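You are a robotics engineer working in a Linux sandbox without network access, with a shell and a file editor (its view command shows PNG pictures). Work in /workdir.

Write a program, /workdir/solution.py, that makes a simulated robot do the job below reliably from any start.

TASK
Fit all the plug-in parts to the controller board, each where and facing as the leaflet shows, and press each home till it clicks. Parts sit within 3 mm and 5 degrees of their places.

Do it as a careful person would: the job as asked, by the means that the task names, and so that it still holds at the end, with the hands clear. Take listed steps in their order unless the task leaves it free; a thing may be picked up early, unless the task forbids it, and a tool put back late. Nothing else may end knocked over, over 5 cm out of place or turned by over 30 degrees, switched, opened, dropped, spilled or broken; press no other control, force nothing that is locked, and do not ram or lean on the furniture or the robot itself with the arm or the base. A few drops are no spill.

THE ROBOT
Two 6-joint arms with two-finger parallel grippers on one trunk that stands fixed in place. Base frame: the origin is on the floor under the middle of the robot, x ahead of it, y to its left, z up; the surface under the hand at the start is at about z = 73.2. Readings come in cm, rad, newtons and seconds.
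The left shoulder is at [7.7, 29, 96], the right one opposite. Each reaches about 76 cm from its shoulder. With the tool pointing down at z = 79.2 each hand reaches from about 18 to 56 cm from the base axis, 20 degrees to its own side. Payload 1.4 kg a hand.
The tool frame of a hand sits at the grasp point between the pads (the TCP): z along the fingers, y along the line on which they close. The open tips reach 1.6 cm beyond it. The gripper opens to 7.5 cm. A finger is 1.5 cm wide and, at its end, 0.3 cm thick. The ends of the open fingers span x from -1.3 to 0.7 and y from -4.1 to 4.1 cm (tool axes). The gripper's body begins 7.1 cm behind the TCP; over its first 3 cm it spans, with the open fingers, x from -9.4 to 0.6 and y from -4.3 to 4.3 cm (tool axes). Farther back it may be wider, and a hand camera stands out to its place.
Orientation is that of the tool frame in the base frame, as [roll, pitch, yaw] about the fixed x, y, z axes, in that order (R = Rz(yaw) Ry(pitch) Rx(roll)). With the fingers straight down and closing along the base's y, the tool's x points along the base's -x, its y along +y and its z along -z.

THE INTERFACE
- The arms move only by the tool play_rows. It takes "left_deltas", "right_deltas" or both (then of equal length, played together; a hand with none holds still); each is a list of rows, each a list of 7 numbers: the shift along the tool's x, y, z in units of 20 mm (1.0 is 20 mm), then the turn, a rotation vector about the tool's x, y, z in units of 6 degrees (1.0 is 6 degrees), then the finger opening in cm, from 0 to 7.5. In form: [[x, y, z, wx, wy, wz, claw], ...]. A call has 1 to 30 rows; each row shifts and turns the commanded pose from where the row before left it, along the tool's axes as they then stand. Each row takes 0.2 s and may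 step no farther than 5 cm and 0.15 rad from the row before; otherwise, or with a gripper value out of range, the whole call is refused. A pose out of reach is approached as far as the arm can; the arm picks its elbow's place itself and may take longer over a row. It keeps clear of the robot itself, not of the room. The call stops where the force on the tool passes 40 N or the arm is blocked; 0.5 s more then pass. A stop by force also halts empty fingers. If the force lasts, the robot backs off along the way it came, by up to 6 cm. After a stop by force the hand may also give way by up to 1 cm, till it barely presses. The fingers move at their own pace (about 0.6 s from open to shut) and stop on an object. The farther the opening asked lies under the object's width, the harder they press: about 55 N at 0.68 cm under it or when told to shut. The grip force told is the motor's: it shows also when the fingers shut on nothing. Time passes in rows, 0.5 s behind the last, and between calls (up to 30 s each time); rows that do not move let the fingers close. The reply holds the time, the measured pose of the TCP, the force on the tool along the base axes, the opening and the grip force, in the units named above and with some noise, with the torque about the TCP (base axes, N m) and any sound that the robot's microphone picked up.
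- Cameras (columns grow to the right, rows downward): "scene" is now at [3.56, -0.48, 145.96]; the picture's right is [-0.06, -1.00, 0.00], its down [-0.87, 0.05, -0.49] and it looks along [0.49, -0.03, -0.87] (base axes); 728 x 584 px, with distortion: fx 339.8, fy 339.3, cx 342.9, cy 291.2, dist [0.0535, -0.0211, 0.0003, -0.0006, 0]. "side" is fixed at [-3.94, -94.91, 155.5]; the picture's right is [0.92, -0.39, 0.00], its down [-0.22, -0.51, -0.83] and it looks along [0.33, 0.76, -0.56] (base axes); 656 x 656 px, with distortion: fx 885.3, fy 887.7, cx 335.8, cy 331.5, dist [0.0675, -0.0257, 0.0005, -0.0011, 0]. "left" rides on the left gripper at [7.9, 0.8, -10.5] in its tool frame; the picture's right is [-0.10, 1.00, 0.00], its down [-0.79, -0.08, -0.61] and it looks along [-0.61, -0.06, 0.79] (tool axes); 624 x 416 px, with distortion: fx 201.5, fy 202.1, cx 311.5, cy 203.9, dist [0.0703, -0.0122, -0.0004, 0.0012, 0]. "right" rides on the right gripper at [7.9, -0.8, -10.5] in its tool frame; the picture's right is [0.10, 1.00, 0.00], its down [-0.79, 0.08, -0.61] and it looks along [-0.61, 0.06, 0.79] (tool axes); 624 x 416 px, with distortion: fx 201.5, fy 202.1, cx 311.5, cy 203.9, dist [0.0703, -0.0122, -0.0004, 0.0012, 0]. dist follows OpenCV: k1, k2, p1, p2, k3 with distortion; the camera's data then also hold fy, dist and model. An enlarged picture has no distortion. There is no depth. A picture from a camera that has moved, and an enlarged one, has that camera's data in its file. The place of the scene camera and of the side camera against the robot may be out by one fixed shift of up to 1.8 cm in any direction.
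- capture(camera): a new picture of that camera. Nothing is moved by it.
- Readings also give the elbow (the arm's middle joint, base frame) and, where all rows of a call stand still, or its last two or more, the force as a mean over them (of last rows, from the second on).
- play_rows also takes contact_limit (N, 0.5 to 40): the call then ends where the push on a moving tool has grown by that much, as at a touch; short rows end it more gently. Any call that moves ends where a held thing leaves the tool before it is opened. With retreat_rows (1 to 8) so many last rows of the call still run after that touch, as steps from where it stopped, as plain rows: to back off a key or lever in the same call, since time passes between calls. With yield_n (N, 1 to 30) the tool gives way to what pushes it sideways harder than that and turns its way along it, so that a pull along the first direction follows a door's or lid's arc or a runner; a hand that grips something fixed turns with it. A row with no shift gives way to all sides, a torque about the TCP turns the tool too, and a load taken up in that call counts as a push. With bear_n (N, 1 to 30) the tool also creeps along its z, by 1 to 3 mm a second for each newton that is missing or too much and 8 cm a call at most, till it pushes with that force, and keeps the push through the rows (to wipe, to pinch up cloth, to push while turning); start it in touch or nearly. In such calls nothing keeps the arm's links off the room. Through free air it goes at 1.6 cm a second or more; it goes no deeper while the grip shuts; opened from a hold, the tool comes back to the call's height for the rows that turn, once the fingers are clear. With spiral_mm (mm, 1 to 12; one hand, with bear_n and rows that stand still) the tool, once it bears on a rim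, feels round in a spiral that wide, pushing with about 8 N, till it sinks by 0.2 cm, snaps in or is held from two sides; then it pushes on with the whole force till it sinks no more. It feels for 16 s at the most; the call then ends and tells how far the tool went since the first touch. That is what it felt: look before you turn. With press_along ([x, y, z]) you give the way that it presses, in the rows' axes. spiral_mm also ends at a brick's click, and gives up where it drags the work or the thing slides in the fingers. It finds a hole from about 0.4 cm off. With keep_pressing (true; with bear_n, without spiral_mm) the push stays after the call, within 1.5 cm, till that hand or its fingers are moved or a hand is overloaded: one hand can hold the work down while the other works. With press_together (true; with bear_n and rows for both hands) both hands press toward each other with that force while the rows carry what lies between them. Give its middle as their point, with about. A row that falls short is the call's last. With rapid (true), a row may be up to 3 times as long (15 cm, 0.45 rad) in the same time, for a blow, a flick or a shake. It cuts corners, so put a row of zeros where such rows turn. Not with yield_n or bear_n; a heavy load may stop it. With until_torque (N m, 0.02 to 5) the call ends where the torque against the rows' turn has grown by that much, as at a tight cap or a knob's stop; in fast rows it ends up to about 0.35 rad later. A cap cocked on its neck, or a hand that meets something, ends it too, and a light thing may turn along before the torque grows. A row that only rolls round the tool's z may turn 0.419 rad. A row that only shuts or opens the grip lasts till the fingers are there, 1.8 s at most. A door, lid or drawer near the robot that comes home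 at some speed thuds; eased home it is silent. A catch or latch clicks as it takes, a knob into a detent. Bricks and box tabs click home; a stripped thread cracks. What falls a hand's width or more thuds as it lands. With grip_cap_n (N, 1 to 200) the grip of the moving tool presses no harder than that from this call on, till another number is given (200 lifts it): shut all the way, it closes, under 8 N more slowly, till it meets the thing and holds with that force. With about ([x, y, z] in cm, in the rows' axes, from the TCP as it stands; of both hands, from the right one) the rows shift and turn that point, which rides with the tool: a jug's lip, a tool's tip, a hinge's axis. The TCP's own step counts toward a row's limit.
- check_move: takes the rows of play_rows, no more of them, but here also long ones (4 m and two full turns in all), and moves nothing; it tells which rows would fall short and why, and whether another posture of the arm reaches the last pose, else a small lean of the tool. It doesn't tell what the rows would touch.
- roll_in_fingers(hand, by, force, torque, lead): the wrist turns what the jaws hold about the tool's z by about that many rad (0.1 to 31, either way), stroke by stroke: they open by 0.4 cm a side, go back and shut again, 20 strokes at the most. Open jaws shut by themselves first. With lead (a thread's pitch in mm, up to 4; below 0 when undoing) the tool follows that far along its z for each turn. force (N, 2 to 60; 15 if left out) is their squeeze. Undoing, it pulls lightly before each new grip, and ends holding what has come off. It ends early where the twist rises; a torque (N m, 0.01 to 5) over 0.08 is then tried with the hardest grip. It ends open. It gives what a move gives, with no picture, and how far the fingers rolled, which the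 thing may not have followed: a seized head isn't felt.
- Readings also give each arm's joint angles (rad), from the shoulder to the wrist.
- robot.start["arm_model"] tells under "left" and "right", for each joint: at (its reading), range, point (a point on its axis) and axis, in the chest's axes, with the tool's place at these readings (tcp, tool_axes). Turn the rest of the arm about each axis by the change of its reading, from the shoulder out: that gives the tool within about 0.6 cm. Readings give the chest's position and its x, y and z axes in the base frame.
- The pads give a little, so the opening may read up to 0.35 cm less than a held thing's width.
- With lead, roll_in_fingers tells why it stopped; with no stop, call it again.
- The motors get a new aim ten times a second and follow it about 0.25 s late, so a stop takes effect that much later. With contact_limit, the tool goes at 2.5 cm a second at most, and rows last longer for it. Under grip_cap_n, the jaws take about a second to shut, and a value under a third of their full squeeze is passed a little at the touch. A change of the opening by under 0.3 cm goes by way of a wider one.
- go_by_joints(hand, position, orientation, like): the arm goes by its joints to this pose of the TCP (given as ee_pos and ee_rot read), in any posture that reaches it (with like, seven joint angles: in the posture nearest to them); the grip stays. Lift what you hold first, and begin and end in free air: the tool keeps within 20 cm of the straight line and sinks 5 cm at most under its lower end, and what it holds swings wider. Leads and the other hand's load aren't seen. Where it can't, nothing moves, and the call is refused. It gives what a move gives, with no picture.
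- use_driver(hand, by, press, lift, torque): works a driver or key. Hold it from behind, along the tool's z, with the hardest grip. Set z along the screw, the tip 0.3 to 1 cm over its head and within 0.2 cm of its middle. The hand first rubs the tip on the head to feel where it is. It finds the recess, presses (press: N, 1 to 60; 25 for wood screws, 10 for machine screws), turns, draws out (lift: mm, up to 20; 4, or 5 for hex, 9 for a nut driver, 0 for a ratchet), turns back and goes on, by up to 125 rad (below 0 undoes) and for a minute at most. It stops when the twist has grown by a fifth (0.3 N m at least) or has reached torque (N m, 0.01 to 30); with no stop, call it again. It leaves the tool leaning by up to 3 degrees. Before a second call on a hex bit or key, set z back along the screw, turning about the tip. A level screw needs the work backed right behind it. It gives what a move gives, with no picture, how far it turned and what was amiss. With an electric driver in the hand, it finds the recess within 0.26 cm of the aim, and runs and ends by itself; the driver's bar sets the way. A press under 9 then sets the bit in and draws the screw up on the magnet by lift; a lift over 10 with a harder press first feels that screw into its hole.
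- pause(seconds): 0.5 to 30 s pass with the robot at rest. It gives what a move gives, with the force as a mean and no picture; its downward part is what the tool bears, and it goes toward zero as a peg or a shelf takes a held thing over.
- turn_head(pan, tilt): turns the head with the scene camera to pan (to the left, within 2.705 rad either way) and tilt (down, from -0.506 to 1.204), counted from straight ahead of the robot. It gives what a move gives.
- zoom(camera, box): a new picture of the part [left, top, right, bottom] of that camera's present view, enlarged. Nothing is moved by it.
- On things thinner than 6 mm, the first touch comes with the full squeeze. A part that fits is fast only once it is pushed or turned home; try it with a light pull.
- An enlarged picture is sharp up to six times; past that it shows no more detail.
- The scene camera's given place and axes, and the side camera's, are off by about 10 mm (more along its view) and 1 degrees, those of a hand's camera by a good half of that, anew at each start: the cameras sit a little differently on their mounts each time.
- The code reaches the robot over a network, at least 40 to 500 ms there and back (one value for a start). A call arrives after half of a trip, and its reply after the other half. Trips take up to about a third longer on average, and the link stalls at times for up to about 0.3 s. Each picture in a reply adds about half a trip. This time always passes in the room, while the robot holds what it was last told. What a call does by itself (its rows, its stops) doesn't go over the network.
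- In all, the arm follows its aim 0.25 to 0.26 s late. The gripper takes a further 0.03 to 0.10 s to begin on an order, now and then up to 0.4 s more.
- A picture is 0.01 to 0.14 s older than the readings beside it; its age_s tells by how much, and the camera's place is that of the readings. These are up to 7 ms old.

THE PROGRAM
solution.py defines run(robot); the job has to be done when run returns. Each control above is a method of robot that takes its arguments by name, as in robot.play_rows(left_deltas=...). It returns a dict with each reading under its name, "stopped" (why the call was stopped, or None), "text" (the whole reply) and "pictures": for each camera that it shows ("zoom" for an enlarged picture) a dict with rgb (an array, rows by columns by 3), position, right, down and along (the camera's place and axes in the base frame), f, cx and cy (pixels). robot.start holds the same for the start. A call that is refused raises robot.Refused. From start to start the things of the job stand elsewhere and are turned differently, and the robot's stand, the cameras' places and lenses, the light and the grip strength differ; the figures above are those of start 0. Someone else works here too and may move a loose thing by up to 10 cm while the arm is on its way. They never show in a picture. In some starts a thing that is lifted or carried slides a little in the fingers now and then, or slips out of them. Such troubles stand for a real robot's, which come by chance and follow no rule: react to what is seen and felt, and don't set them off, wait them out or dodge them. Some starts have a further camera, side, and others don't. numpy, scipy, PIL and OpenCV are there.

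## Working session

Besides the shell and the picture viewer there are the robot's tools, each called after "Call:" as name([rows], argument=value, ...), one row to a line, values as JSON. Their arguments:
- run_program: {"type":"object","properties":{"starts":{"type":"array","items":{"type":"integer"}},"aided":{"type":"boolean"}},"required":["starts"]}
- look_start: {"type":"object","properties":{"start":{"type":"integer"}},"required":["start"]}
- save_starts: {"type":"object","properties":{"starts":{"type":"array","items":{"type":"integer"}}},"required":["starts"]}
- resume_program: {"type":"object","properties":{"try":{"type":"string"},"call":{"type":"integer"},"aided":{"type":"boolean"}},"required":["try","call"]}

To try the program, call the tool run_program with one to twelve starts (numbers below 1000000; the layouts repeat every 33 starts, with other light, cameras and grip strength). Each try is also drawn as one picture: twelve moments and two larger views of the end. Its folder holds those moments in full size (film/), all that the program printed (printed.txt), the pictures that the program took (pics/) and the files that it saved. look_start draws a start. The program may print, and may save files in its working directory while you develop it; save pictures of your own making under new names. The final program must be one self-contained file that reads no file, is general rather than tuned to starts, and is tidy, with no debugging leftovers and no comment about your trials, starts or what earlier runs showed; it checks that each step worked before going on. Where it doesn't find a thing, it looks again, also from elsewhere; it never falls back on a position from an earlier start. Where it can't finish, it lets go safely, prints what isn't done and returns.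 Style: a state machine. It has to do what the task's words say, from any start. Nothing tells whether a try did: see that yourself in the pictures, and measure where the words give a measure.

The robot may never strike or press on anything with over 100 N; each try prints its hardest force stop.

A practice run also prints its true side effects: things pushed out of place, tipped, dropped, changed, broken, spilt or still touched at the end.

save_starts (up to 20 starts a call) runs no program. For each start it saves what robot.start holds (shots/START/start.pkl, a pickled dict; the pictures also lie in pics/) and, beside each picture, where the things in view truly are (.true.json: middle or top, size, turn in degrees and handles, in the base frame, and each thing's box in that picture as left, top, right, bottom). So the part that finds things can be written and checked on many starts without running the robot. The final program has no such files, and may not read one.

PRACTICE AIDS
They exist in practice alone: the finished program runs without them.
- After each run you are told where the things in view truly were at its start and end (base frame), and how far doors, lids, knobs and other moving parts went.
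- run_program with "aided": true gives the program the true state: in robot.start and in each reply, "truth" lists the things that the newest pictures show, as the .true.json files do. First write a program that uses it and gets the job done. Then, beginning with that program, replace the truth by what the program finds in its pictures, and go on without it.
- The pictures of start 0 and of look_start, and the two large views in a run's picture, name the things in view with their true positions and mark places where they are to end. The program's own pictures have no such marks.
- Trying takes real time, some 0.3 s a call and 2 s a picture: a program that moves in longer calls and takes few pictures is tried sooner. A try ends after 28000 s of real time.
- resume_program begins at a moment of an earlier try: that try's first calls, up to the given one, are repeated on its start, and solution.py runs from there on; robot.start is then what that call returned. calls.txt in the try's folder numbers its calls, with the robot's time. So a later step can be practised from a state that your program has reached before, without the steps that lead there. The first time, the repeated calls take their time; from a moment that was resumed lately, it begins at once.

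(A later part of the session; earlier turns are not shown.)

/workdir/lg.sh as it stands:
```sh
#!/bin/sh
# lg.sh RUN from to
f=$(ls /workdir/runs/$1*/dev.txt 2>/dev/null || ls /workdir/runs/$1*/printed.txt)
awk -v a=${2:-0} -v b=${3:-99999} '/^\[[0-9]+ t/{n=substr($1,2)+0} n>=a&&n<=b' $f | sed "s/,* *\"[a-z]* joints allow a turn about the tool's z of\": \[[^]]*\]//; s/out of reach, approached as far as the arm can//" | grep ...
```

Call:
run_program(starts=[93,96,97,98,119,113,101,102,103,107,99,115])

```text
start 93: the program ran to its end; ended at 1062 s after 697 calls; force stops 0; side effects: none; picture: runs/042_start93/film.png
truly, at the start (base frame, cm): stepper driver middle [51.9, 13.8, 74.3], turned 131.0 degrees; stepper driver middle [29.1, 27.4, 74.3], turned -157.0 degrees; stepper driver middle [59.6, 19.4, 74.3], turned -125.0 degrees; stepper driver middle [60.5, 10.2, 74.3], turned -80.0 degrees; processor module middle [33.9, 14.8, 74.1], turned 29.0 degrees; relay middle [35.4, -4.1, 74.9], turned 49.0 degrees; memory card middle [54.8, 28.0, 75.0], turned -90.0 degrees; terminal plug middle [59.9, -5.7, 74.2], turned 78.0 degrees; terminal plug middle [60.2, -12.6, 74.2], turned -50.0 degrees; terminal plug middle [35.0, -32.1, 74.2], turned -116.0 degrees; flat fuse middle [60.5, -20.7, 73.4], turned -108.0 degrees; flat fuse middle [40.3, -39.8, 73.4], turned 21.0 degrees; fan bridge middle [60.3, -32.3, 75.2], turned 69.0 degrees; nozzle pack middle [47.5, 44.5, 74.1], turned -170.0 degrees; teal spares box right lid wing middle [36.8, 64.5, 73.3], turned to 0.0 degrees (shut 90.0, open 0.0); teal spares box lid flap middle [47.0, 56.0, 73.3], turned to 0.0 degrees (shut 90.0, open 0.0)
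truly, at the end (base frame, cm): stepper driver middle [51.0, -2.5, 76.6], turned -89.0 degrees; stepper driver middle [51.1, 3.5, 76.6], turned -90.0 degrees; stepper driver middle [51.1, 0.5, 76.6], turned -90.0 degrees; stepper driver middle [51.1, -5.5, 76.6], turned -91.0 degrees; processor module middle [47.1, 4.0, 76.3], turned -90.0 degrees; relay middle [47.1, -1.8, 77.1], turned -91.0 degrees; memory card middle [47.1, -6.8, 76.8], turned -90.0 degrees; terminal plug middle [42.8, 5.6, 76.5], turned -90.0 degrees; terminal plug middle [42.7, 2.4, 76.5], turned -90.0 degrees; terminal plug middle [42.8, -0.5, 76.5], turned -91.0 degrees; flat fuse middle [42.9, -4.1, 76.4], turned -90.0 degrees; flat fuse middle [42.9, -7.4, 76.4], turned -90.0 degrees; fan bridge middle [51.1, -1.0, 77.6], turned 90.0 degrees; teal spares box right lid wing middle [36.8, 64.5, 73.3], turned to 0.0 degrees (shut 90.0, open 0.0); scrap tray middle [50.5, -51.0, 74.6], turned -90.0 degrees; nozzle pack middle [47.5, 44.5, 74.1], turned -170.0 degrees
truly, parts that move: teal spares box right lid wing turns from 90 (shut) to 0 (open) degrees: 0 at the start, 0 to 0 on the way, 0 at the end; teal spares box lid flap turns from 90 (shut) to 0 (open) degrees: 0 at the start, 0 to 0 on the way, 0 at the end
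real 961 cpu 108 sim 1062 calls 697 mem 316 fitted 13 []

start 96: the program ran to its end; ended at 1252 s after 899 calls; force stops 1, the hardest at 40 N; side effects: none; picture: runs/042_start96/film.png
truly, at the start (base frame, cm): stepper driver middle [55.3, 34.3, 74.3], turned -128.0 degrees; stepper driver middle [48.7, -9.4, 75.4], turned 142.0 degrees; stepper driver middle [31.2, -6.1, 74.3], turned -91.0 degrees; stepper driver middle [31.0, 6.2, 74.3], turned 61.0 degrees; processor module middle [55.3, 10.5, 74.4], turned -105.0 degrees; relay middle [57.1, 4.3, 74.9], turned -101.0 degrees; memory card middle [54.8, 28.0, 75.0], turned -90.0 degrees; terminal plug middle [28.0, -14.1, 74.2], turned -88.0 degrees; terminal plug middle [34.4, -1.5, 74.2], turned -129.0 degrees; terminal plug middle [47.0, -36.0, 74.2], turned -109.0 degrees; flat fuse middle [37.1, 7.7, 73.4], turned -100.0 degrees; flat fuse middle [29.8, -25.7, 73.4], turned 106.0 degrees; fan bridge middle [54.1, -26.0, 75.8], turned -90.0 degrees; nozzle pack middle [47.5, 44.5, 74.1], turned -170.0 degrees
truly, at the end (base frame, cm): stepper driver middle [51.1, -2.5, 76.6], turned -89.0 degrees; stepper driver middle [51.1, 0.5, 76.6], turned -90.0 degrees; stepper driver middle [51.1, 3.5, 76.5], turned -90.0 degrees; stepper driver middle [51.1, -5.5, 76.6], turned -90.0 degrees; processor module middle [47.1, 4.0, 76.3], turned -90.0 degrees; relay middle [47.1, -1.8, 77.1], turned -89.0 degrees; memory card middle [47.1, -6.8, 76.8], turned -90.0 degrees; terminal plug middle [42.8, 5.6, 76.5], turned -89.0 degrees; terminal plug middle [42.8, 2.4, 76.5], turned -89.0 degrees; terminal plug middle [42.8, -0.5, 76.5], turned -90.0 degrees; flat fuse middle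 [42.9, -4.1, 76.4], turned -90.0 degrees; flat fuse middle [42.9, -7.4, 76.4], turned 90.0 degrees; fan bridge middle [51.1, -1.0, 77.6], turned -90.0 degrees; teal spares box right lid wing middle [36.8, 64.5, 73.3], turned to 0.0 degrees (shut 90.0, open 0.0); nozzle pack middle [47.5, 44.5, 74.1], turned -170.0 degrees; teal spares box lid flap middle [47.0, 56.0, 73.3], turned to 0.0 degrees (shut 90.0, open 0.0)
truly, parts that move: teal spares box right lid wing turns from 90 (shut) to 0 (open) degrees: 0 at the start, 0 to 0 on the way, 0 at the end; teal spares box lid flap turns from 90 (shut) to 0 (open) degrees: 0 at the start, 0 to 0 on the way, 0 at the end; teal spares box left lid wing turns from 90 (shut) to 0 (open) degrees: 0 at the start, 0 to 0 on the way, 0 at the end
real 1113 cpu 105 sim 1251 calls 899 mem 451 fitted 13 ["205:hand doesn't get over socket", "786:green fuse isn't where it was"]

start 97: the program ran to its end; ended at 1824 s after 961 calls; force stops 0; side effects: none; picture: runs/042_start97/film.png
truly, at the start (base frame, cm): stepper driver middle [39.3, 17.6, 74.3], turned 155.0 degrees; stepper driver middle [43.0, 37.0, 74.1], turned -71.0 degrees; stepper driver middle [42.7, -11.3, 75.1], turned -11.0 degrees; stepper driver middle [45.1, 0.0, 75.3], turned 90.0 degrees; processor module middle [31.0, 0.4, 74.1], turned 87.0 degrees; relay middle [58.7, 9.9, 74.9], turned 164.0 degrees; memory card middle [54.8, 28.0, 75.0], turned -90.0 degrees; terminal plug middle [37.7, -13.2, 74.2], turned -8.0 degrees; terminal plug middle [31.7, -13.1, 74.2], turned 40.0 degrees; terminal plug middle [61.6, -19.3, 74.2], turned -56.0 degrees; flat fuse middle [57.4, -4.2, 73.4], turned 150.0 degrees; flat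 fuse middle [60.5, -12.3, 73.4], turned 94.0 degrees; fan bridge middle [29.5, -27.1, 75.2], turned 91.0 degrees; scrap tray middle [50.5, -51.0, 74.6], turned -90.0 degrees; controller board leaflet middle [74.9, -2.1, 86.5], turned -89.0 degrees
truly, at the end (base frame, cm): stepper driver middle [51.1, -2.5, 76.6], turned -90.0 degrees; stepper driver middle [51.1, 0.5, 76.6], turned -90.0 degrees; stepper driver middle [51.1, 3.5, 76.6], turned -90.0 degrees; stepper driver middle [51.1, -5.5, 76.6], turned -90.0 degrees; processor module middle [47.1, 4.0, 76.3], turned -90.0 degrees; relay middle [47.1, -1.8, 77.1], turned -90.0 degrees; memory card middle [47.1, -6.8, 76.8], turned -89.0 degrees; terminal plug middle [42.8, 5.6, 76.5], turned -89.0 degrees; terminal plug middle [42.8, 2.4, 76.5], turned -90.0 degrees; terminal plug middle [42.8, -0.5, 76.5], turned -91.0 degrees; flat fuse middle [42.9, -4.0, 76.4], turned 90.0 degrees; flat fuse middle [42.9, -7.4, 76.4], turned 90.0 degrees; fan bridge middle [51.1, -1.0, 77.6], turned -90.0 degrees; teal spares box right lid wing middle [36.8, 64.5, 73.3], turned to 0.0 degrees (shut 90.0, open 0.0); nozzle pack middle [47.5, 44.5, 74.1], turned -170.0 degrees; teal spares box lid flap middle [47.0, 56.0, 73.3], turned to 0.0 degrees (shut 90.0, open 0.0)
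truly, parts that move: teal spares box right lid wing turns from 90 (shut) to 0 (open) degrees: 0 at the start, 0 to 0 on the way, 0 at the end; teal spares box lid flap turns from 90 (shut) to 0 (open) degrees: 0 at the start, 0 to 0 on the way, 0 at the end
real 1490 cpu 147 sim 1824 calls 961 mem 414 fitted 13 ["899:hand doesn't get over socket"]

start 98: the program ran to its end; ended at 1752 s after 1038 calls; force stops 0; side effects: none; picture: runs/042_start98/film.png
truly, at the start (base frame, cm): stepper driver middle [30.8, 4.1, 74.3], turned -57.0 degrees; stepper driver middle [37.8, 8.2, 75.4], turned 7.0 degrees; stepper driver middle [32.5, 31.4, 74.3], turned 151.0 degrees; stepper driver middle [52.9, 10.6, 74.3], turned 14.0 degrees; processor module middle [29.4, 17.8, 74.1], turned -12.0 degrees; relay middle [51.5, -8.8, 74.9], turned 159.0 degrees; memory card middle [49.8, 28.0, 75.0], turned -90.0 degrees; terminal plug middle [28.1, -25.8, 74.2], turned -160.0 degrees; terminal plug middle [50.1, -14.2, 74.2], turned -172.0 degrees; terminal plug middle [32.2, -32.3, 74.2], turned 32.0 degrees; flat fuse middle [45.6, -15.0, 73.4], turned 106.0 degrees; flat fuse middle [49.5, -2.8, 74.2], turned 146.0 degrees; fan bridge middle [56.7, -34.8, 75.2], turned -87.0 degrees; controller board leaflet middle [65.8, 2.8, 86.5], turned -90.0 degrees; scrap tray middle [45.5, -51.0, 74.6], turned -90.0 degrees; nozzle pack middle [42.5, 44.5, 74.1], turned -170.0 degrees
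truly, at the end (base frame, cm): stepper driver middle [46.1, 3.5, 76.6], turned -92.0 degrees; stepper driver middle [46.1, 0.5, 76.6], turned -90.0 degrees; stepper driver middle [46.1, -2.5, 76.6], turned -91.0 degrees; stepper driver middle [46.1, -5.5, 76.6], turned -90.0 degrees; processor module middle [42.1, 4.0, 76.4], turned -90.0 degrees; relay middle [42.1, -1.8, 77.1], turned -90.0 degrees; memory card middle [42.1, -6.8, 76.8], turned -90.0 degrees; terminal plug middle [37.8, 5.6, 76.5], turned -89.0 degrees; terminal plug middle [37.8, 2.4, 76.5], turned -91.0 degrees; terminal plug middle [37.8, -0.5, 76.5], turned -90.0 degrees; flat fuse middle [37.9, -4.0, 76.4], turned -90.0 degrees; flat fuse middle [37.9, -7.4, 76.4], turned 90.0 degrees; fan bridge middle [46.1, -1.0, 77.6], turned 90.0 degrees; teal spares box right lid wing middle [31.8, 64.5, 73.3], turned to 0.0 degrees (shut 90.0, open 0.0); nozzle pack middle [42.5, 44.5, 74.1], turned -170.0 degrees; teal spares box lid flap middle [42.0, 56.0, 73.3], turned to 0.0 degrees (shut 90.0, open 0.0)
truly, parts that move: teal spares box right lid wing turns from 90 (shut) to 0 (open) degrees: 0 at the start, 0 to 0 on the way, 0 at the end; teal spares box lid flap turns from 90 (shut) to 0 (open) degrees: 0 at the start, 0 to 0 on the way, 0 at the end
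real 1444 cpu 162 sim 1752 calls 1038 mem 446 fitted 13 ['217:blue driver has slipped', "859:green fuse doesn't click"]

start 119: the program ran to its end; ended at 2027 s after 1426 calls; force stops 0; side effects: none; picture: runs/042_start119/film.png
truly, at the start (base frame, cm): stepper driver middle [57.2, 34.1, 74.3], turned 86.0 degrees; stepper driver middle [36.1, 16.2, 74.3], turned 89.0 degrees; stepper driver middle [39.4, -3.4, 75.3], turned -155.0 degrees; stepper driver middle [47.1, 17.6, 74.3], turned 84.0 degrees; processor module middle [28.2, 10.9, 74.1], turned -171.0 degrees; relay middle [68.0, 34.6, 74.9], turned -25.0 degrees; memory card middle [49.8, 33.0, 75.0], turned -90.0 degrees; terminal plug middle [56.6, -19.3, 74.2], turned 166.0 degrees; terminal plug middle [55.1, 8.7, 74.2], turned 8.0 degrees; terminal plug middle [53.3, -8.3, 74.2], turned -86.0 degrees; flat fuse middle [64.8, -17.4, 73.4], turned -87.0 degrees; flat fuse middle [34.5, -29.2, 73.4], turned -87.0 degrees; fan bridge middle [28.6, -15.3, 75.2], turned 64.0 degrees; nozzle pack middle [42.5, 49.5, 74.1], turned -170.0 degrees; controller board leaflet middle [68.1, 8.3, 86.5], turned -91.0 degrees; teal spares box lid flap middle [42.0, 61.0, 73.3], turned to 0.0 degrees (shut 90.0, open 0.0)
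truly, at the end (base frame, cm): stepper driver middle [46.1, 5.5, 76.6], turned -91.0 degrees; stepper driver middle [46.1, 2.5, 76.5], turned -90.0 degrees; stepper driver middle [46.1, 8.5, 76.6], turned -90.0 degrees; stepper driver middle [46.1, -0.5, 76.6], turned -90.0 degrees; processor module middle [42.1, 9.0, 76.4], turned -90.0 degrees; relay middle [42.0, 3.1, 77.2], turned -90.0 degrees; memory card middle [42.1, -1.8, 76.8], turned -90.0 degrees; terminal plug middle [37.8, 10.6, 76.5], turned -90.0 degrees; terminal plug middle [37.8, 7.4, 76.5], turned -91.0 degrees; terminal plug middle [37.8, 4.5, 76.5], turned -90.0 degrees; flat fuse middle [37.9, 1.0, 76.4], turned -90.0 degrees; flat fuse middle [37.9, -2.5, 76.4], turned -90.0 degrees; fan bridge middle [46.1, 4.0, 77.6], turned 90.0 degrees; nozzle pack middle [42.5, 49.5, 74.1], turned -170.0 degrees; scrap tray middle [45.5, -46.0, 74.6], turned -90.0 degrees; teal spares box lid flap middle [42.0, 61.0, 73.3], turned to 0.0 degrees (shut 90.0, open 0.0)
truly, parts that move: teal spares box lid flap turns from 90 (shut) to 0 (open) degrees: 0 at the start, 0 to 0 on the way, 0 at the end; teal spares box right lid wing turns from 90 (shut) to 0 (open) degrees: 0 at the start, 0 to 0 on the way, 0 at the end
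real 1917 cpu 349 sim 2026 calls 1426 mem 454 fitted 13 ["231:blue driver doesn't find its socket", "416:blue driver doesn't find its socket", "529:blue driver doesn't find its socket", "653:fingers don't get round relay", "687:fingers don't get round relay", "983:red fuse isn't where it was", '1003:no steady view of red fuse', "1279:green fuse doesn't find its socket"]

start 113: the program ran to its end; ended at 1300 s after 753 calls; force stops 0; side effects: none; picture: runs/042_start113/film.png
truly, at the start (base frame, cm): stepper driver middle [23.3, 23.7, 74.0], turned -172.0 degrees; stepper driver middle [56.5, 31.0, 74.3], turned 176.0 degrees; stepper driver middle [48.6, 25.2, 74.3], turned -142.0 degrees; stepper driver middle [36.6, 7.9, 75.3], turned -49.0 degrees; processor module middle [43.8, 7.3, 74.1], turned 50.0 degrees; relay middle [24.7, 39.6, 74.0], turned -84.0 degrees; memory card middle [39.8, 28.0, 75.0], turned -90.0 degrees; terminal plug middle [49.6, -27.4, 74.2], turned -159.0 degrees; terminal plug middle [38.0, -40.7, 73.9], turned -160.0 degrees; terminal plug middle [19.8, -26.4, 74.2], turned 148.0 degrees; flat fuse middle [44.0, -23.1, 73.4], turned -74.0 degrees; flat fuse middle [43.4, -15.8, 73.4], turned -104.0 degrees; fan bridge middle [25.3, -10.1, 75.2], turned -48.0 degrees; nozzle pack middle [32.5, 44.5, 74.1], turned -170.0 degrees; controller board leaflet middle [61.6, 0.2, 86.5], turned -97.0 degrees; teal spares box lid flap middle [32.0, 56.0, 73.3], turned to 0.0 degrees (shut 90.0, open 0.0)
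truly, at the end (base frame, cm): stepper driver middle [36.1, -2.5, 76.5], turned -90.0 degrees; stepper driver middle [36.1, 0.5, 76.6], turned -90.0 degrees; stepper driver middle [36.1, 3.5, 76.6], turned -90.0 degrees; stepper driver middle [36.1, -5.5, 76.6], turned -90.0 degrees; processor module middle [32.1, 4.0, 76.3], turned -90.0 degrees; relay middle [32.1, -1.8, 77.1], turned -90.0 degrees; memory card middle [32.1, -6.8, 76.8], turned -90.0 degrees; terminal plug middle [27.8, 5.6, 76.5], turned -90.0 degrees; terminal plug middle [27.8, 2.4, 76.5], turned -91.0 degrees; terminal plug middle [27.8, -0.5, 76.5], turned -90.0 degrees; flat fuse middle [27.9, -4.0, 76.4], turned -90.0 degrees; flat fuse middle [27.9, -7.4, 76.4], turned -90.0 degrees; fan bridge middle [36.1, -1.0, 77.6], turned 90.0 degrees; nozzle pack middle [32.5, 44.5, 74.1], turned -170.0 degrees; teal spares box lid flap middle [32.0, 56.0, 73.3], turned to 0.0 degrees (shut 90.0, open 0.0); scrap tray middle [35.5, -51.0, 74.6], turned -90.0 degrees
truly, parts that move: teal spares box lid flap turns from 90 (shut) to 0 (open) degrees: 0 at the start, 0 to 0 on the way, 0 at the end; teal spares box right lid wing turns from 90 (shut) to 0 (open) degrees: 0 at the start, 0 to 0 on the way, 0 at the end
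real 1249 cpu 173 sim 1300 calls 753 mem 315 fitted 13 []

start 101: the program ran to its end; ended at 1326 s after 762 calls; force stops 0; side effects: none; picture: runs/042_start101/film.png
truly, at the start (base frame, cm): stepper driver middle [34.1, 14.2, 75.1], turned -3.0 degrees; stepper driver middle [22.0, 36.4, 74.3], turned 17.0 degrees; stepper driver middle [62.7, 23.5, 74.3], turned -39.0 degrees; stepper driver middle [25.9, -5.5, 74.3], turned -142.0 degrees; processor module middle [28.3, 13.8, 74.4], turned -155.0 degrees; relay middle [47.8, 15.8, 74.9], turned 116.0 degrees; memory card middle [44.8, 33.0, 75.0], turned -90.0 degrees; terminal plug middle [51.9, 0.9, 74.2], turned -121.0 degrees; terminal plug middle [26.1, -0.8, 74.2], turned -51.0 degrees; terminal plug middle [48.7, -27.1, 74.2], turned -46.0 degrees; flat fuse middle [20.8, -10.4, 73.4], turned 72.0 degrees; flat fuse middle [46.8, -33.2, 73.4], turned 29.0 degrees; fan bridge middle [40.1, -8.9, 74.8], turned -1.0 degrees; controller board leaflet middle [65.3, -4.7, 86.5], turned -88.0 degrees; nozzle pack middle [37.5, 49.5, 74.1], turned -170.0 degrees; scrap tray middle [40.5, -46.0, 74.6], turned -90.0 degrees
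truly, at the end (base frame, cm): stepper driver middle [41.1, 8.5, 76.5], turned -90.0 degrees; stepper driver middle [41.1, 2.5, 76.6], turned -90.0 degrees; stepper driver middle [41.1, -0.5, 76.6], turned -89.0 degrees; processor module middle [37.1, 9.0, 76.4], turned -90.0 degrees; relay middle [37.1, 3.2, 77.1], turned -90.0 degrees; memory card middle [37.1, -1.8, 76.8], turned -90.0 degrees; terminal plug middle [32.8, 10.6, 76.5], turned -90.0 degrees; terminal plug middle [32.8, 7.4, 76.5], turned -89.0 degrees; terminal plug middle [32.8, 4.5, 76.5], turned -90.0 degrees; flat fuse middle [32.9, 1.0, 76.4], turned -90.0 degrees; flat fuse middle [32.9, -2.4, 76.4], turned 90.0 degrees; fan bridge middle [41.1, 4.0, 77.5], turned -90.0 degrees; nozzle pack middle [37.5, 49.5, 74.1], turned -170.0 degrees; scrap tray middle [40.5, -46.0, 74.6], turned -90.0 degrees; teal spares box lid flap middle [37.0, 61.0, 73.3], turned to 0.0 degrees (shut 90.0, open 0.0); teal spares box right lid wing middle [26.8, 69.5, 73.3], turned to 0.0 degrees (shut 90.0, open 0.0)
truly, parts that move: teal spares box lid flap turns from 90 (shut) to 0 (open) degrees: 0 at the start, 0 to 0 on the way, 0 at the end; teal spares box right lid wing turns from 90 (shut) to 0 (open) degrees: 0 at the start, 0 to 0 on the way, 0 at the end
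real 1252 cpu 173 sim 1326 calls 762 mem 459 fitted 13 ['227:relay has slipped', "621:green fuse doesn't click"]

start 102: the program ran to its end; ended at 2188 s after 1025 calls; force stops 0; side effects: none; picture: runs/042_start102/film.png
truly, at the start (base frame, cm): stepper driver middle [30.2, -4.4, 74.3], turned 18.0 degrees; stepper driver middle [62.0, 19.0, 74.3], turned 68.0 degrees; stepper driver middle [43.6, -1.2, 75.3], turned 16.0 degrees; stepper driver middle [56.6, 0.6, 74.0], turned 162.0 degrees; processor module middle [37.9, 29.8, 74.1], turned -112.0 degrees; relay middle [57.9, 6.6, 74.9], turned -4.0 degrees; memory card middle [54.8, 23.0, 75.0], turned -90.0 degrees; terminal plug middle [33.0, -24.2, 74.2], turned -87.0 degrees; terminal plug middle [58.5, -33.5, 74.2], turned 53.0 degrees; terminal plug middle [63.9, -37.7, 74.2], turned 72.0 degrees; flat fuse middle [29.6, -38.7, 73.4], turned -51.0 degrees; flat fuse middle [38.3, -2.9, 73.4], turned 122.0 degrees; fan bridge middle [51.3, -15.8, 74.9], turned 34.0 degrees; scrap tray middle [50.5, -56.0, 74.6], turned -90.0 degrees
truly, at the end (base frame, cm): stepper driver middle [51.1, -1.5, 76.6], turned -90.0 degrees; stepper driver middle [51.1, -7.5, 76.6], turned -90.0 degrees; stepper driver middle [51.1, -4.5, 76.6], turned -90.0 degrees; stepper driver middle [51.1, -10.5, 76.6], turned -90.0 degrees; processor module middle [47.1, -1.0, 76.3], turned -90.0 degrees; relay middle [47.1, -6.8, 77.1], turned -90.0 degrees; memory card middle [47.1, -11.8, 76.8], turned -91.0 degrees; terminal plug middle [42.8, 0.6, 76.5], turned -91.0 degrees; terminal plug middle [42.8, -2.6, 76.5], turned -91.0 degrees; terminal plug middle [72.1, -49.6, 73.9],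 turned -179.0 degrees; flat fuse middle [42.9, -9.0, 76.4], turned -90.0 degrees; flat fuse middle [42.9, -12.4, 76.4], turned 90.0 degrees; fan bridge middle [51.1, -6.0, 77.6], turned -90.0 degrees; teal spares box right lid wing middle [36.8, 59.5, 73.3], turned to 0.0 degrees (shut 90.0, open 0.0); teal spares box lid flap middle [47.0, 51.0, 73.3], turned to 0.0 degrees (shut 90.0, open 0.0); nozzle pack middle [47.5, 39.5, 74.1], turned -170.0 degrees
truly, parts that move: teal spares box right lid wing turns from 90 (shut) to 0 (open) degrees: 0 at the start, 0 to 0 on the way, 0 at the end; teal spares box lid flap turns from 90 (shut) to 0 (open) degrees: 0 at the start, 0 to 0 on the way, 0 at the end
real 2188 cpu 633 sim 2188 calls 1025 mem 482 fitted 12 ["38:fingers don't get round blue driver", '95:fingers have slipped off blue driver', "516:grey plug isn't where it was", '541:fingers missed grey plug', "560:fingers don't get round grey plug", '583:fingers missed grey plug', '597:no way to pick up grey plug', '606:no way to pick up grey plug', "617:grey plug isn't where it was", "631:grey plug isn't where it was", "645:grey plug isn't where it was", '700:no way to pick up grey plug', '709

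start 103: the program ran to its end; ended at 1240 s after 825 calls; force stops 1, the hardest at 40 N; side effects: none; picture: runs/042_start103/film.png
truly, at the start (base frame, cm): stepper driver middle [35.3, 1.3, 74.3], turned 40.0 degrees; stepper driver middle [59.6, 2.6, 74.3], turned 129.0 degrees; stepper driver middle [37.9, 33.2, 74.2], turned -120.0 degrees; stepper driver middle [41.9, -2.4, 75.3], turned -96.0 degrees; processor module middle [64.4, 33.2, 74.1], turned 89.0 degrees; relay middle [39.3, 12.8, 74.0], turned -121.0 degrees; memory card middle [54.8, 28.0, 75.0], turned -90.0 degrees; terminal plug middle [56.8, -8.8, 74.2], turned -63.0 degrees; terminal plug middle [33.5, -7.3, 74.2], turned -19.0 degrees; terminal plug middle [41.6, -14.7, 74.2], turned -61.0 degrees; flat fuse middle [34.1, -18.7, 73.4], turned 24.0 degrees; flat fuse middle [54.5, 5.8, 74.2], turned -77.0 degrees; fan bridge middle [57.5, -21.9, 75.2], turned 100.0 degrees; nozzle pack middle [47.5, 44.5, 74.1], turned -170.0 degrees; scrap tray middle [50.5, -51.0, 74.6], turned -90.0 degrees; controller board leaflet middle [74.4, -3.8, 86.5], turned -96.0 degrees
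truly, at the end (base frame, cm): stepper driver middle [51.1, 3.5, 76.6], turned -90.0 degrees; stepper driver middle [51.1, -2.5, 76.6], turned -90.0 degrees; stepper driver middle [51.1, 0.5, 76.6], turned -91.0 degrees; stepper driver middle [51.1, -5.5, 76.6], turned -91.0 degrees; processor module middle [47.1, 4.0, 76.3], turned -90.0 degrees; relay middle [47.1, -1.8, 77.1], turned -91.0 degrees; memory card middle [47.1, -6.8, 76.8], turned -90.0 degrees; terminal plug middle [42.8, 5.6, 76.5], turned -90.0 degrees; terminal plug middle [42.8, 2.4, 76.5], turned -91.0 degrees; terminal plug middle [42.8, -0.5, 76.5], turned -91.0 degrees; flat fuse middle [42.9, -4.0, 76.4], turned 90.0 degrees; flat fuse middle [42.9, -7.4, 76.4], turned 90.0 degrees; fan bridge middle [51.1, -1.0, 77.6], turned 90.0 degrees; teal spares box right lid wing middle [36.8, 64.5, 73.3], turned to 0.0 degrees (shut 90.0, open 0.0); nozzle pack middle [47.5, 44.5, 74.1], turned -170.0 degrees; teal spares box lid flap middle [47.0, 56.0, 73.3], turned to 0.0 degrees (shut 90.0, open 0.0)
truly, parts that move: teal spares box right lid wing turns from 90 (shut) to 0 (open) degrees: 0 at the start, 0 to 0 on the way, 0 at the end; teal spares box lid flap turns from 90 (shut) to 0 (open) degrees: 0 at the start, 0 to 0 on the way, 0 at the end; teal spares box left lid wing turns from 90 (shut) to 0 (open) degrees: 0 at the start, 0 to 0 on the way, 0 at the end
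real 1213 cpu 160 sim 1240 calls 825 mem 406 fitted 13 ['47:fingers missed green fuse']

start 107: the program ran to its end; ended at 1505 s after 930 calls; force stops 0; side effects: none; picture: runs/042_start107/film.png
truly, at the start (base frame, cm): stepper driver middle [33.5, 11.9, 74.3], turned -43.0 degrees; stepper driver middle [55.6, 1.4, 74.3], turned -151.0 degrees; stepper driver middle [46.1, 8.5, 75.3], turned -145.0 degrees; stepper driver middle [38.6, 3.8, 75.3], turned 14.0 degrees; processor module middle [28.0, 11.5, 74.1], turned -177.0 degrees; relay middle [55.1, -10.6, 74.9], turned -26.0 degrees; memory card middle [49.8, 28.0, 75.0], turned -90.0 degrees; terminal plug middle [64.1, -25.0, 74.2], turned 3.0 degrees; terminal plug middle [45.6, -35.9, 74.2], turned 10.0 degrees; terminal plug middle [55.4, -5.8, 74.2], turned 92.0 degrees; flat fuse middle [34.0, -24.4, 73.4], turned -25.0 degrees; flat fuse middle [28.6, -14.6, 73.4], turned -78.0 degrees; fan bridge middle [49.1, -26.0, 75.8], turned -90.0 degrees; nozzle pack middle [42.5, 44.5, 74.1], turned -170.0 degrees; controller board leaflet middle [70.4, 0.8, 86.5], turned -96.0 degrees
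truly, at the end (base frame, cm): stepper driver middle [46.1, 3.5, 76.6], turned -89.0 degrees; stepper driver middle [46.1, -2.5, 76.6], turned -90.0 degrees; stepper driver middle [46.1, 0.5, 76.6], turned -90.0 degrees; stepper driver middle [46.1, -5.5, 76.6], turned -90.0 degrees; processor module middle [42.1, 4.0, 76.4], turned -90.0 degrees; relay middle [42.1, -1.8, 77.1], turned -90.0 degrees; memory card middle [42.1, -6.8, 76.8], turned -90.0 degrees; terminal plug middle [37.8, 5.6, 76.5], turned -90.0 degrees; terminal plug middle [37.8, 2.4, 76.5], turned -91.0 degrees; terminal plug middle [37.8, -0.5, 76.5], turned -90.0 degrees; flat fuse middle [37.9, -4.0, 76.4], turned -90.0 degrees; flat fuse middle [37.9, -7.4, 76.4], turned -90.0 degrees; fan bridge middle [46.1, -1.0, 77.5], turned -90.0 degrees; nozzle pack middle [42.5, 44.5, 74.1], turned -170.0 degrees; teal spares box right lid wing middle [31.8, 64.5, 73.3], turned to 0.0 degrees (shut 90.0, open 0.0); teal spares box lid flap middle [42.0, 56.0, 73.3], turned to 0.0 degrees (shut 90.0, open 0.0)
truly, parts that move: teal spares box right lid wing turns from 90 (shut) to 0 (open) degrees: 0 at the start, 0 to 0 on the way, 0 at the end; teal spares box lid flap turns from 90 (shut) to 0 (open) degrees: 0 at the start, 0 to 0 on the way, 0 at the end
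real 1384 cpu 218 sim 1504 calls 930 mem 450 fitted 13 ["41:fingers don't get round purple driver", "85:fingers don't get round purple driver", '112:fingers have slipped off purple driver', '161:fingers have slipped off purple driver', '185:fingers have slipped off purple driver', "210:fingers don't get round purple driver", '295:fingers missed blue driver', "345:fingers don't get round purple driver"]

start 99: the program ran to its end; ended at 1729 s after 887 calls; force stops 1, the hardest at 40 N; side effects: none; picture: runs/042_start99/film.png
truly, at the start (base frame, cm): stepper driver middle [36.1, 13.1, 74.3], turned -87.0 degrees; stepper driver middle [49.2, -4.5, 75.4], turned -175.0 degrees; stepper driver middle [59.4, 1.1, 74.3], turned -116.0 degrees; stepper driver middle [44.2, 5.0, 75.3], turned 64.0 degrees; processor module middle [40.1, -1.6, 75.2], turned -126.0 degrees; relay middle [34.2, 1.8, 74.9], turned 76.0 degrees; memory card middle [54.8, 28.0, 75.0], turned -90.0 degrees; terminal plug middle [37.1, -22.4, 74.2], turned -21.0 degrees; terminal plug middle [59.2, -3.9, 74.2], turned 90.0 degrees; terminal plug middle [29.4, -14.1, 74.2], turned -58.0 degrees; flat fuse middle [38.2, -14.7, 73.4], turned -4.0 degrees; flat fuse middle [51.3, -11.0, 74.2], turned -49.0 degrees; fan bridge middle [54.1, -26.0, 75.8], turned -90.0 degrees; nozzle pack middle [47.5, 44.5, 74.1], turned -170.0 degrees; controller board leaflet middle [72.8, 9.1, 86.5], turned -91.0 degrees
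truly, at the end (base frame, cm): stepper driver middle [51.1, 3.5, 76.6], turned -90.0 degrees; stepper driver middle [51.1, -2.5, 76.6], turned -90.0 degrees; stepper driver middle [51.1, -5.5, 76.6], turned -90.0 degrees; processor module middle [47.1, 4.0, 76.3], turned -90.0 degrees; relay middle [47.1, -1.8, 77.1], turned -90.0 degrees; memory card middle [47.1, -6.8, 76.8], turned -90.0 degrees; terminal plug middle [42.8, 5.6, 76.5], turned -90.0 degrees; terminal plug middle [42.8, 2.4, 76.5], turned -87.0 degrees; terminal plug middle [42.8, -0.5, 76.5], turned -90.0 degrees; flat fuse middle [42.9, -4.0, 76.4], turned -90.0 degrees; flat fuse middle [42.9, -7.4, 76.4], turned -90.0 degrees; fan bridge middle [51.1, -1.0, 77.6], turned -90.0 degrees; teal spares box right lid wing middle [36.8, 64.5, 73.3], turned to 0.0 degrees (shut 90.0, open 0.0); nozzle pack middle [47.5, 44.5, 74.1], turned -170.0 degrees; teal spares box lid flap middle [47.0, 56.0, 73.3], turned to 0.0 degrees (shut 90.0, open 0.0); scrap tray middle [50.5, -51.0, 74.6], turned -90.0 degrees
truly, parts that move: teal spares box right lid wing turns from 90 (shut) to 0 (open) degrees: 0 at the start, 0 to 0 on the way, 0 at the end; teal spares box lid flap turns from 90 (shut) to 0 (open) degrees: 0 at the start, 0 to 0 on the way, 0 at the end
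real 1531 cpu 242 sim 1729 calls 887 mem 454 fitted 13 ["51:fingers don't get down beside green fuse", '71:no steady view of green fuse', "100:fingers don't get down beside green fuse", '199:fingers have slipped off blue driver', "280:fingers don't get down beside green fuse", '322:fingers have slipped off blue driver']

start 115: the program ran to its end; ended at 1014 s after 671 calls; force stops 0; side effects: none; picture: runs/042_start115/film.png
truly, at the start (base frame, cm): stepper driver middle [54.4, -1.8, 74.3], turned -85.0 degrees; stepper driver middle [52.6, 8.0, 74.3], turned -10.0 degrees; stepper driver middle [54.3, -12.7, 74.3], turned 103.0 degrees; stepper driver middle [30.9, -8.0, 74.3], turned -151.0 degrees; processor module middle [34.8, 0.2, 75.2], turned 55.0 degrees; relay middle [57.2, 24.0, 74.9], turned 54.0 degrees; memory card middle [49.8, 23.0, 75.0], turned -90.0 degrees; terminal plug middle [43.6, -16.4, 75.0], turned 48.0 degrees; terminal plug middle [54.7, -23.9, 74.2], turned -58.0 degrees; terminal plug middle [47.9, -17.6, 74.2], turned 160.0 degrees; flat fuse middle [54.0, -8.2, 73.4], turned 1.0 degrees; flat fuse middle [30.5, -26.1, 73.4], turned 54.0 degrees; fan bridge middle [49.1, -31.0, 75.8], turned -90.0 degrees; controller board leaflet middle [70.2, -14.4, 86.5], turned -84.0 degrees; nozzle pack middle [42.5, 39.5, 74.1], turned -170.0 degrees; scrap tray middle [45.5, -56.0, 74.6], turned -90.0 degrees
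truly, at the end (base frame, cm): stepper driver middle [46.1, -7.5, 76.6], turned -90.0 degrees; stepper driver middle [46.1, -1.5, 76.6], turned -90.0 degrees; stepper driver middle [46.1, -4.5, 76.6], turned -90.0 degrees; stepper driver middle [46.1, -10.5, 76.5], turned -90.0 degrees; processor module middle [42.1, -1.0, 76.3], turned -90.0 degrees; relay middle [42.0, -6.9, 77.2], turned -90.0 degrees; memory card middle [42.1, -11.8, 76.8], turned -90.0 degrees; terminal plug middle [37.8, 0.6, 76.5], turned -90.0 degrees; terminal plug middle [37.8, -2.6, 76.5], turned -90.0 degrees; terminal plug middle [37.8, -5.5, 76.5], turned -90.0 degrees; flat fuse middle [37.9, -9.0, 76.4], turned -90.0 degrees; flat fuse middle [37.9, -12.4, 76.4], turned -90.0 degrees; fan bridge middle [46.1, -6.0, 77.6], turned 90.0 degrees; teal spares box right lid wing middle [31.8, 59.5, 73.3], turned to 0.0 degrees (shut 90.0, open 0.0); teal spares box lid flap middle [42.0, 51.0, 73.3], turned to 0.0 degrees (shut 90.0, open 0.0); nozzle pack middle [42.5, 39.5, 74.1], turned -170.0 degrees
truly, parts that move: teal spares box right lid wing turns from 90 (shut) to 0 (open) degrees: 0 at the start, 0 to 0 on the way, 0 at the end; teal spares box lid flap turns from 90 (shut) to 0 (open) degrees: 0 at the start, 0 to 0 on the way, 0 at the end
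real 950 cpu 101 sim 1014 calls 671 mem 333 fitted 13 []
```

```bash
cd /workdir && ls && ls runs | tail -15 && wc -l src/*.py && ./lg.sh 042_start102 495 620 | cut -c1-260 | head -120
```

```text
build.py
crop.py
dump.py
f1.py
k1.py
k2.py
k3.py
k4.py
kin_test.py
lg.sh
loc.py
ls.sh
mb.py
mb2.py
mh.py
mkdev.sh
mont.py
mp.py
pics
pics.py
runs
shots
solution.py
src
start0
stats.py
t1.py
t2.py
t3.py
t4.py
t5.py
t6.py
tmp
tr.py
view.py
041_start20
041_start53
041_start86
042_start101
042_start102
042_start103
042_start107
042_start113
042_start115
042_start119
042_start93
042_start96
042_start97
042_start98
042_start99
   359 src/arms.py
   103 src/dev.py
    59 src/devlib.py
    18 src/devs.py
    55 src/exp2.py
    46 src/explib.py
   289 src/finder.py
   172 src/geom.py
   604 src/job.py
   335 src/moves.py
   438 src/plan.py
   189 src/scene.py
   248 src/things.py
   306 src/vision.py
  3221 total
[496 t978 r939] set_on orange plug
   reach 1 calls [0.09 0.11 0.21]
   creep True 5
   #505 hold 0.78 w1.38 [ 0.3 -0.6 -0.2] [ 0.02 -0.   -0.04]
   #505 board 0.65 [ 0.  0. -0.] [-0.06  0.   -0.03]
      TOUCH 0.72 [ 0.05  0.   -0.11] [ 0.3  0.4 -0.2] F [2. 1. 4.] e -0.08 
[505 t989 r948] press orange plug
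   push -14.0 [ 0.  1. 10.] z 79.23 
   push -19.0 [ 1.  2. 13.] z 79.11 
   #508 play_rows STOP None HEARD snap
   push -24.0 [ 2.  1. 20.] z 78.78 snap
   push -19.0 [-0. -0. 15.] z 78.73 snap
   push -1.0 [-1. -0.  2.] z 78.58 snap
[513 t1002 r955] verify orange plug
   #514 board 0.67 [-0.1  0.2  0.2] [ 0.08 -0.08  0.03]
   #514 home 0.81 [-0.1  0.2 -0.1] [-0.   -0.01 -0.  ]
Fitted the orange plug (BED).
[514 t1002 r958] approach grey plug
   plan 4.8 r x-30+ tip[0.0, -0.31, 1.14] put [34. -7. 73.]
   #516 locate 0.21 None
TROUBLE the grey plug isn't where it was
[516 t1009 r966] recover grey plug
[519 t1019 r970] look_around grey plug
[528 t1020 r988] find_parts grey plug
[528 t1020 r996] approach grey plug
   plan 6.3 r ?+0+ tip[0.21, 0.18, 1.17] drop [34. -8. 74.]
   #530 locate 1.32 [2.2 0.8 1.7] [ 0.05  0.26 -0.13]
   plan 6.4 r ?+0+ tip[0.24, 0.17, 1.17] drop [34. -8. 74.]
[530 t1048 r1041] straddle grey plug
   #531 check every row is in reach
   reach 2 calls [-0.1  -0.12  0.02]
[533 t1063 r1046] nestle grey plug
   creep True 3
   #539 near 0.53 dz -0.10
      tip [0.3  0.38 1.06] slid [ 0.03  0.01 -0.02]
[540 t1071 r1051] grasp grey plug
TROUBLE the fingers missed the grey plug
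[541 t1073 r1051] recover grey plug
[544 t1081 r1055] look_around grey plug
[553 t1083 r1066] find_parts grey plug
[553 t1083 r1072] approach grey plug
   plan 12.2 r ?+165+ tip[0.28, 0.14, 0.91] drop [33. -7. 74.]
   #555 locate 1.14 [ 0.3  1.5 -0.8] [ 0.53  0.29 -0.42]
   plan 12.2 r ?+165+ tip[0.28, 0.15, 0.92] drop [33. -7. 74.]
[555 t1110 r1111] straddle grey plug
   #556 check every row is in reach
   reach 2 calls [-0.11 -0.14 -0.05]
   reach 2 calls [-0.02  0.03 -0.15]
TROUBLE the fingers don't get round the grey plug
[560 t1126 r1117] recover grey plug
[563 t1135 r1121] look_around grey plug
[572 t1136 r1133] find_parts grey plug
[572 t1136 r1136] approach grey plug
   plan 15.4 r ?+150+ tip[0.1, -0.07, 1.09] drop [33. -8. 74.]
   #574 locate 1.16 [ 0.  -1.   0.7] [ 0.64  0.17 -0.43]
   plan 15.3 r ?+150+ tip[0.1, -0.08, 1.09] drop [33. -8. 74.]
[574 t1162 r1175] straddle grey plug
   #575 check every row is in reach
   reach 1 calls [-0.19  0.06 -0.08]
[576 t1176 r1180] nestle grey plug
   creep True 2
   #580 play_rows STOP stopped in row 3 (right hand): the arm was blocked (hand on something outside); the comman HEARD None
   #581 near 0.58 dz -0.30
      tip [ 0.   -0.21  1.27] slid [-0.1   0.08  0.02]
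[582 t1184 r1183] grasp grey plug
TROUBLE the fingers missed the grey plug
[583 t1186 r1184] recover grey plug
[587 t1196 r1188] look_around grey plug
[597 t1198 r1201] find_parts grey plug
[597 t1198 r1208] approach grey plug
   plan NONE
TROUBLE no way to pick up the grey plug
[597 t1198 r1218] recover grey plug
[597 t1198 r1218] look_around grey plug
[606 t1220 r1234] find_parts grey plug
[606 t1220 r1238] approach grey plug
   plan NONE
TROUBLE no way to pick up the grey plug
[606 t1220 r1249] recover grey plug
[606 t1220 r1249] look_around grey plug
[615 t1241 r1266] find_parts grey plug
[615 t1241 r1279] approach grey plug
   plan 8.8 r x+180- tip[0.0, 0.63, 1.29] pass > x+15- tip[0.0, -0.03, 1.69] gap 0.41 4.1 [42. -1. 86.]
   #617 locate 0.31 None
TROUBLE the grey plug isn't where it was
[617 t1270 r1297] recover grey plug
[620 t1279 r1300] look_around grey plug
```

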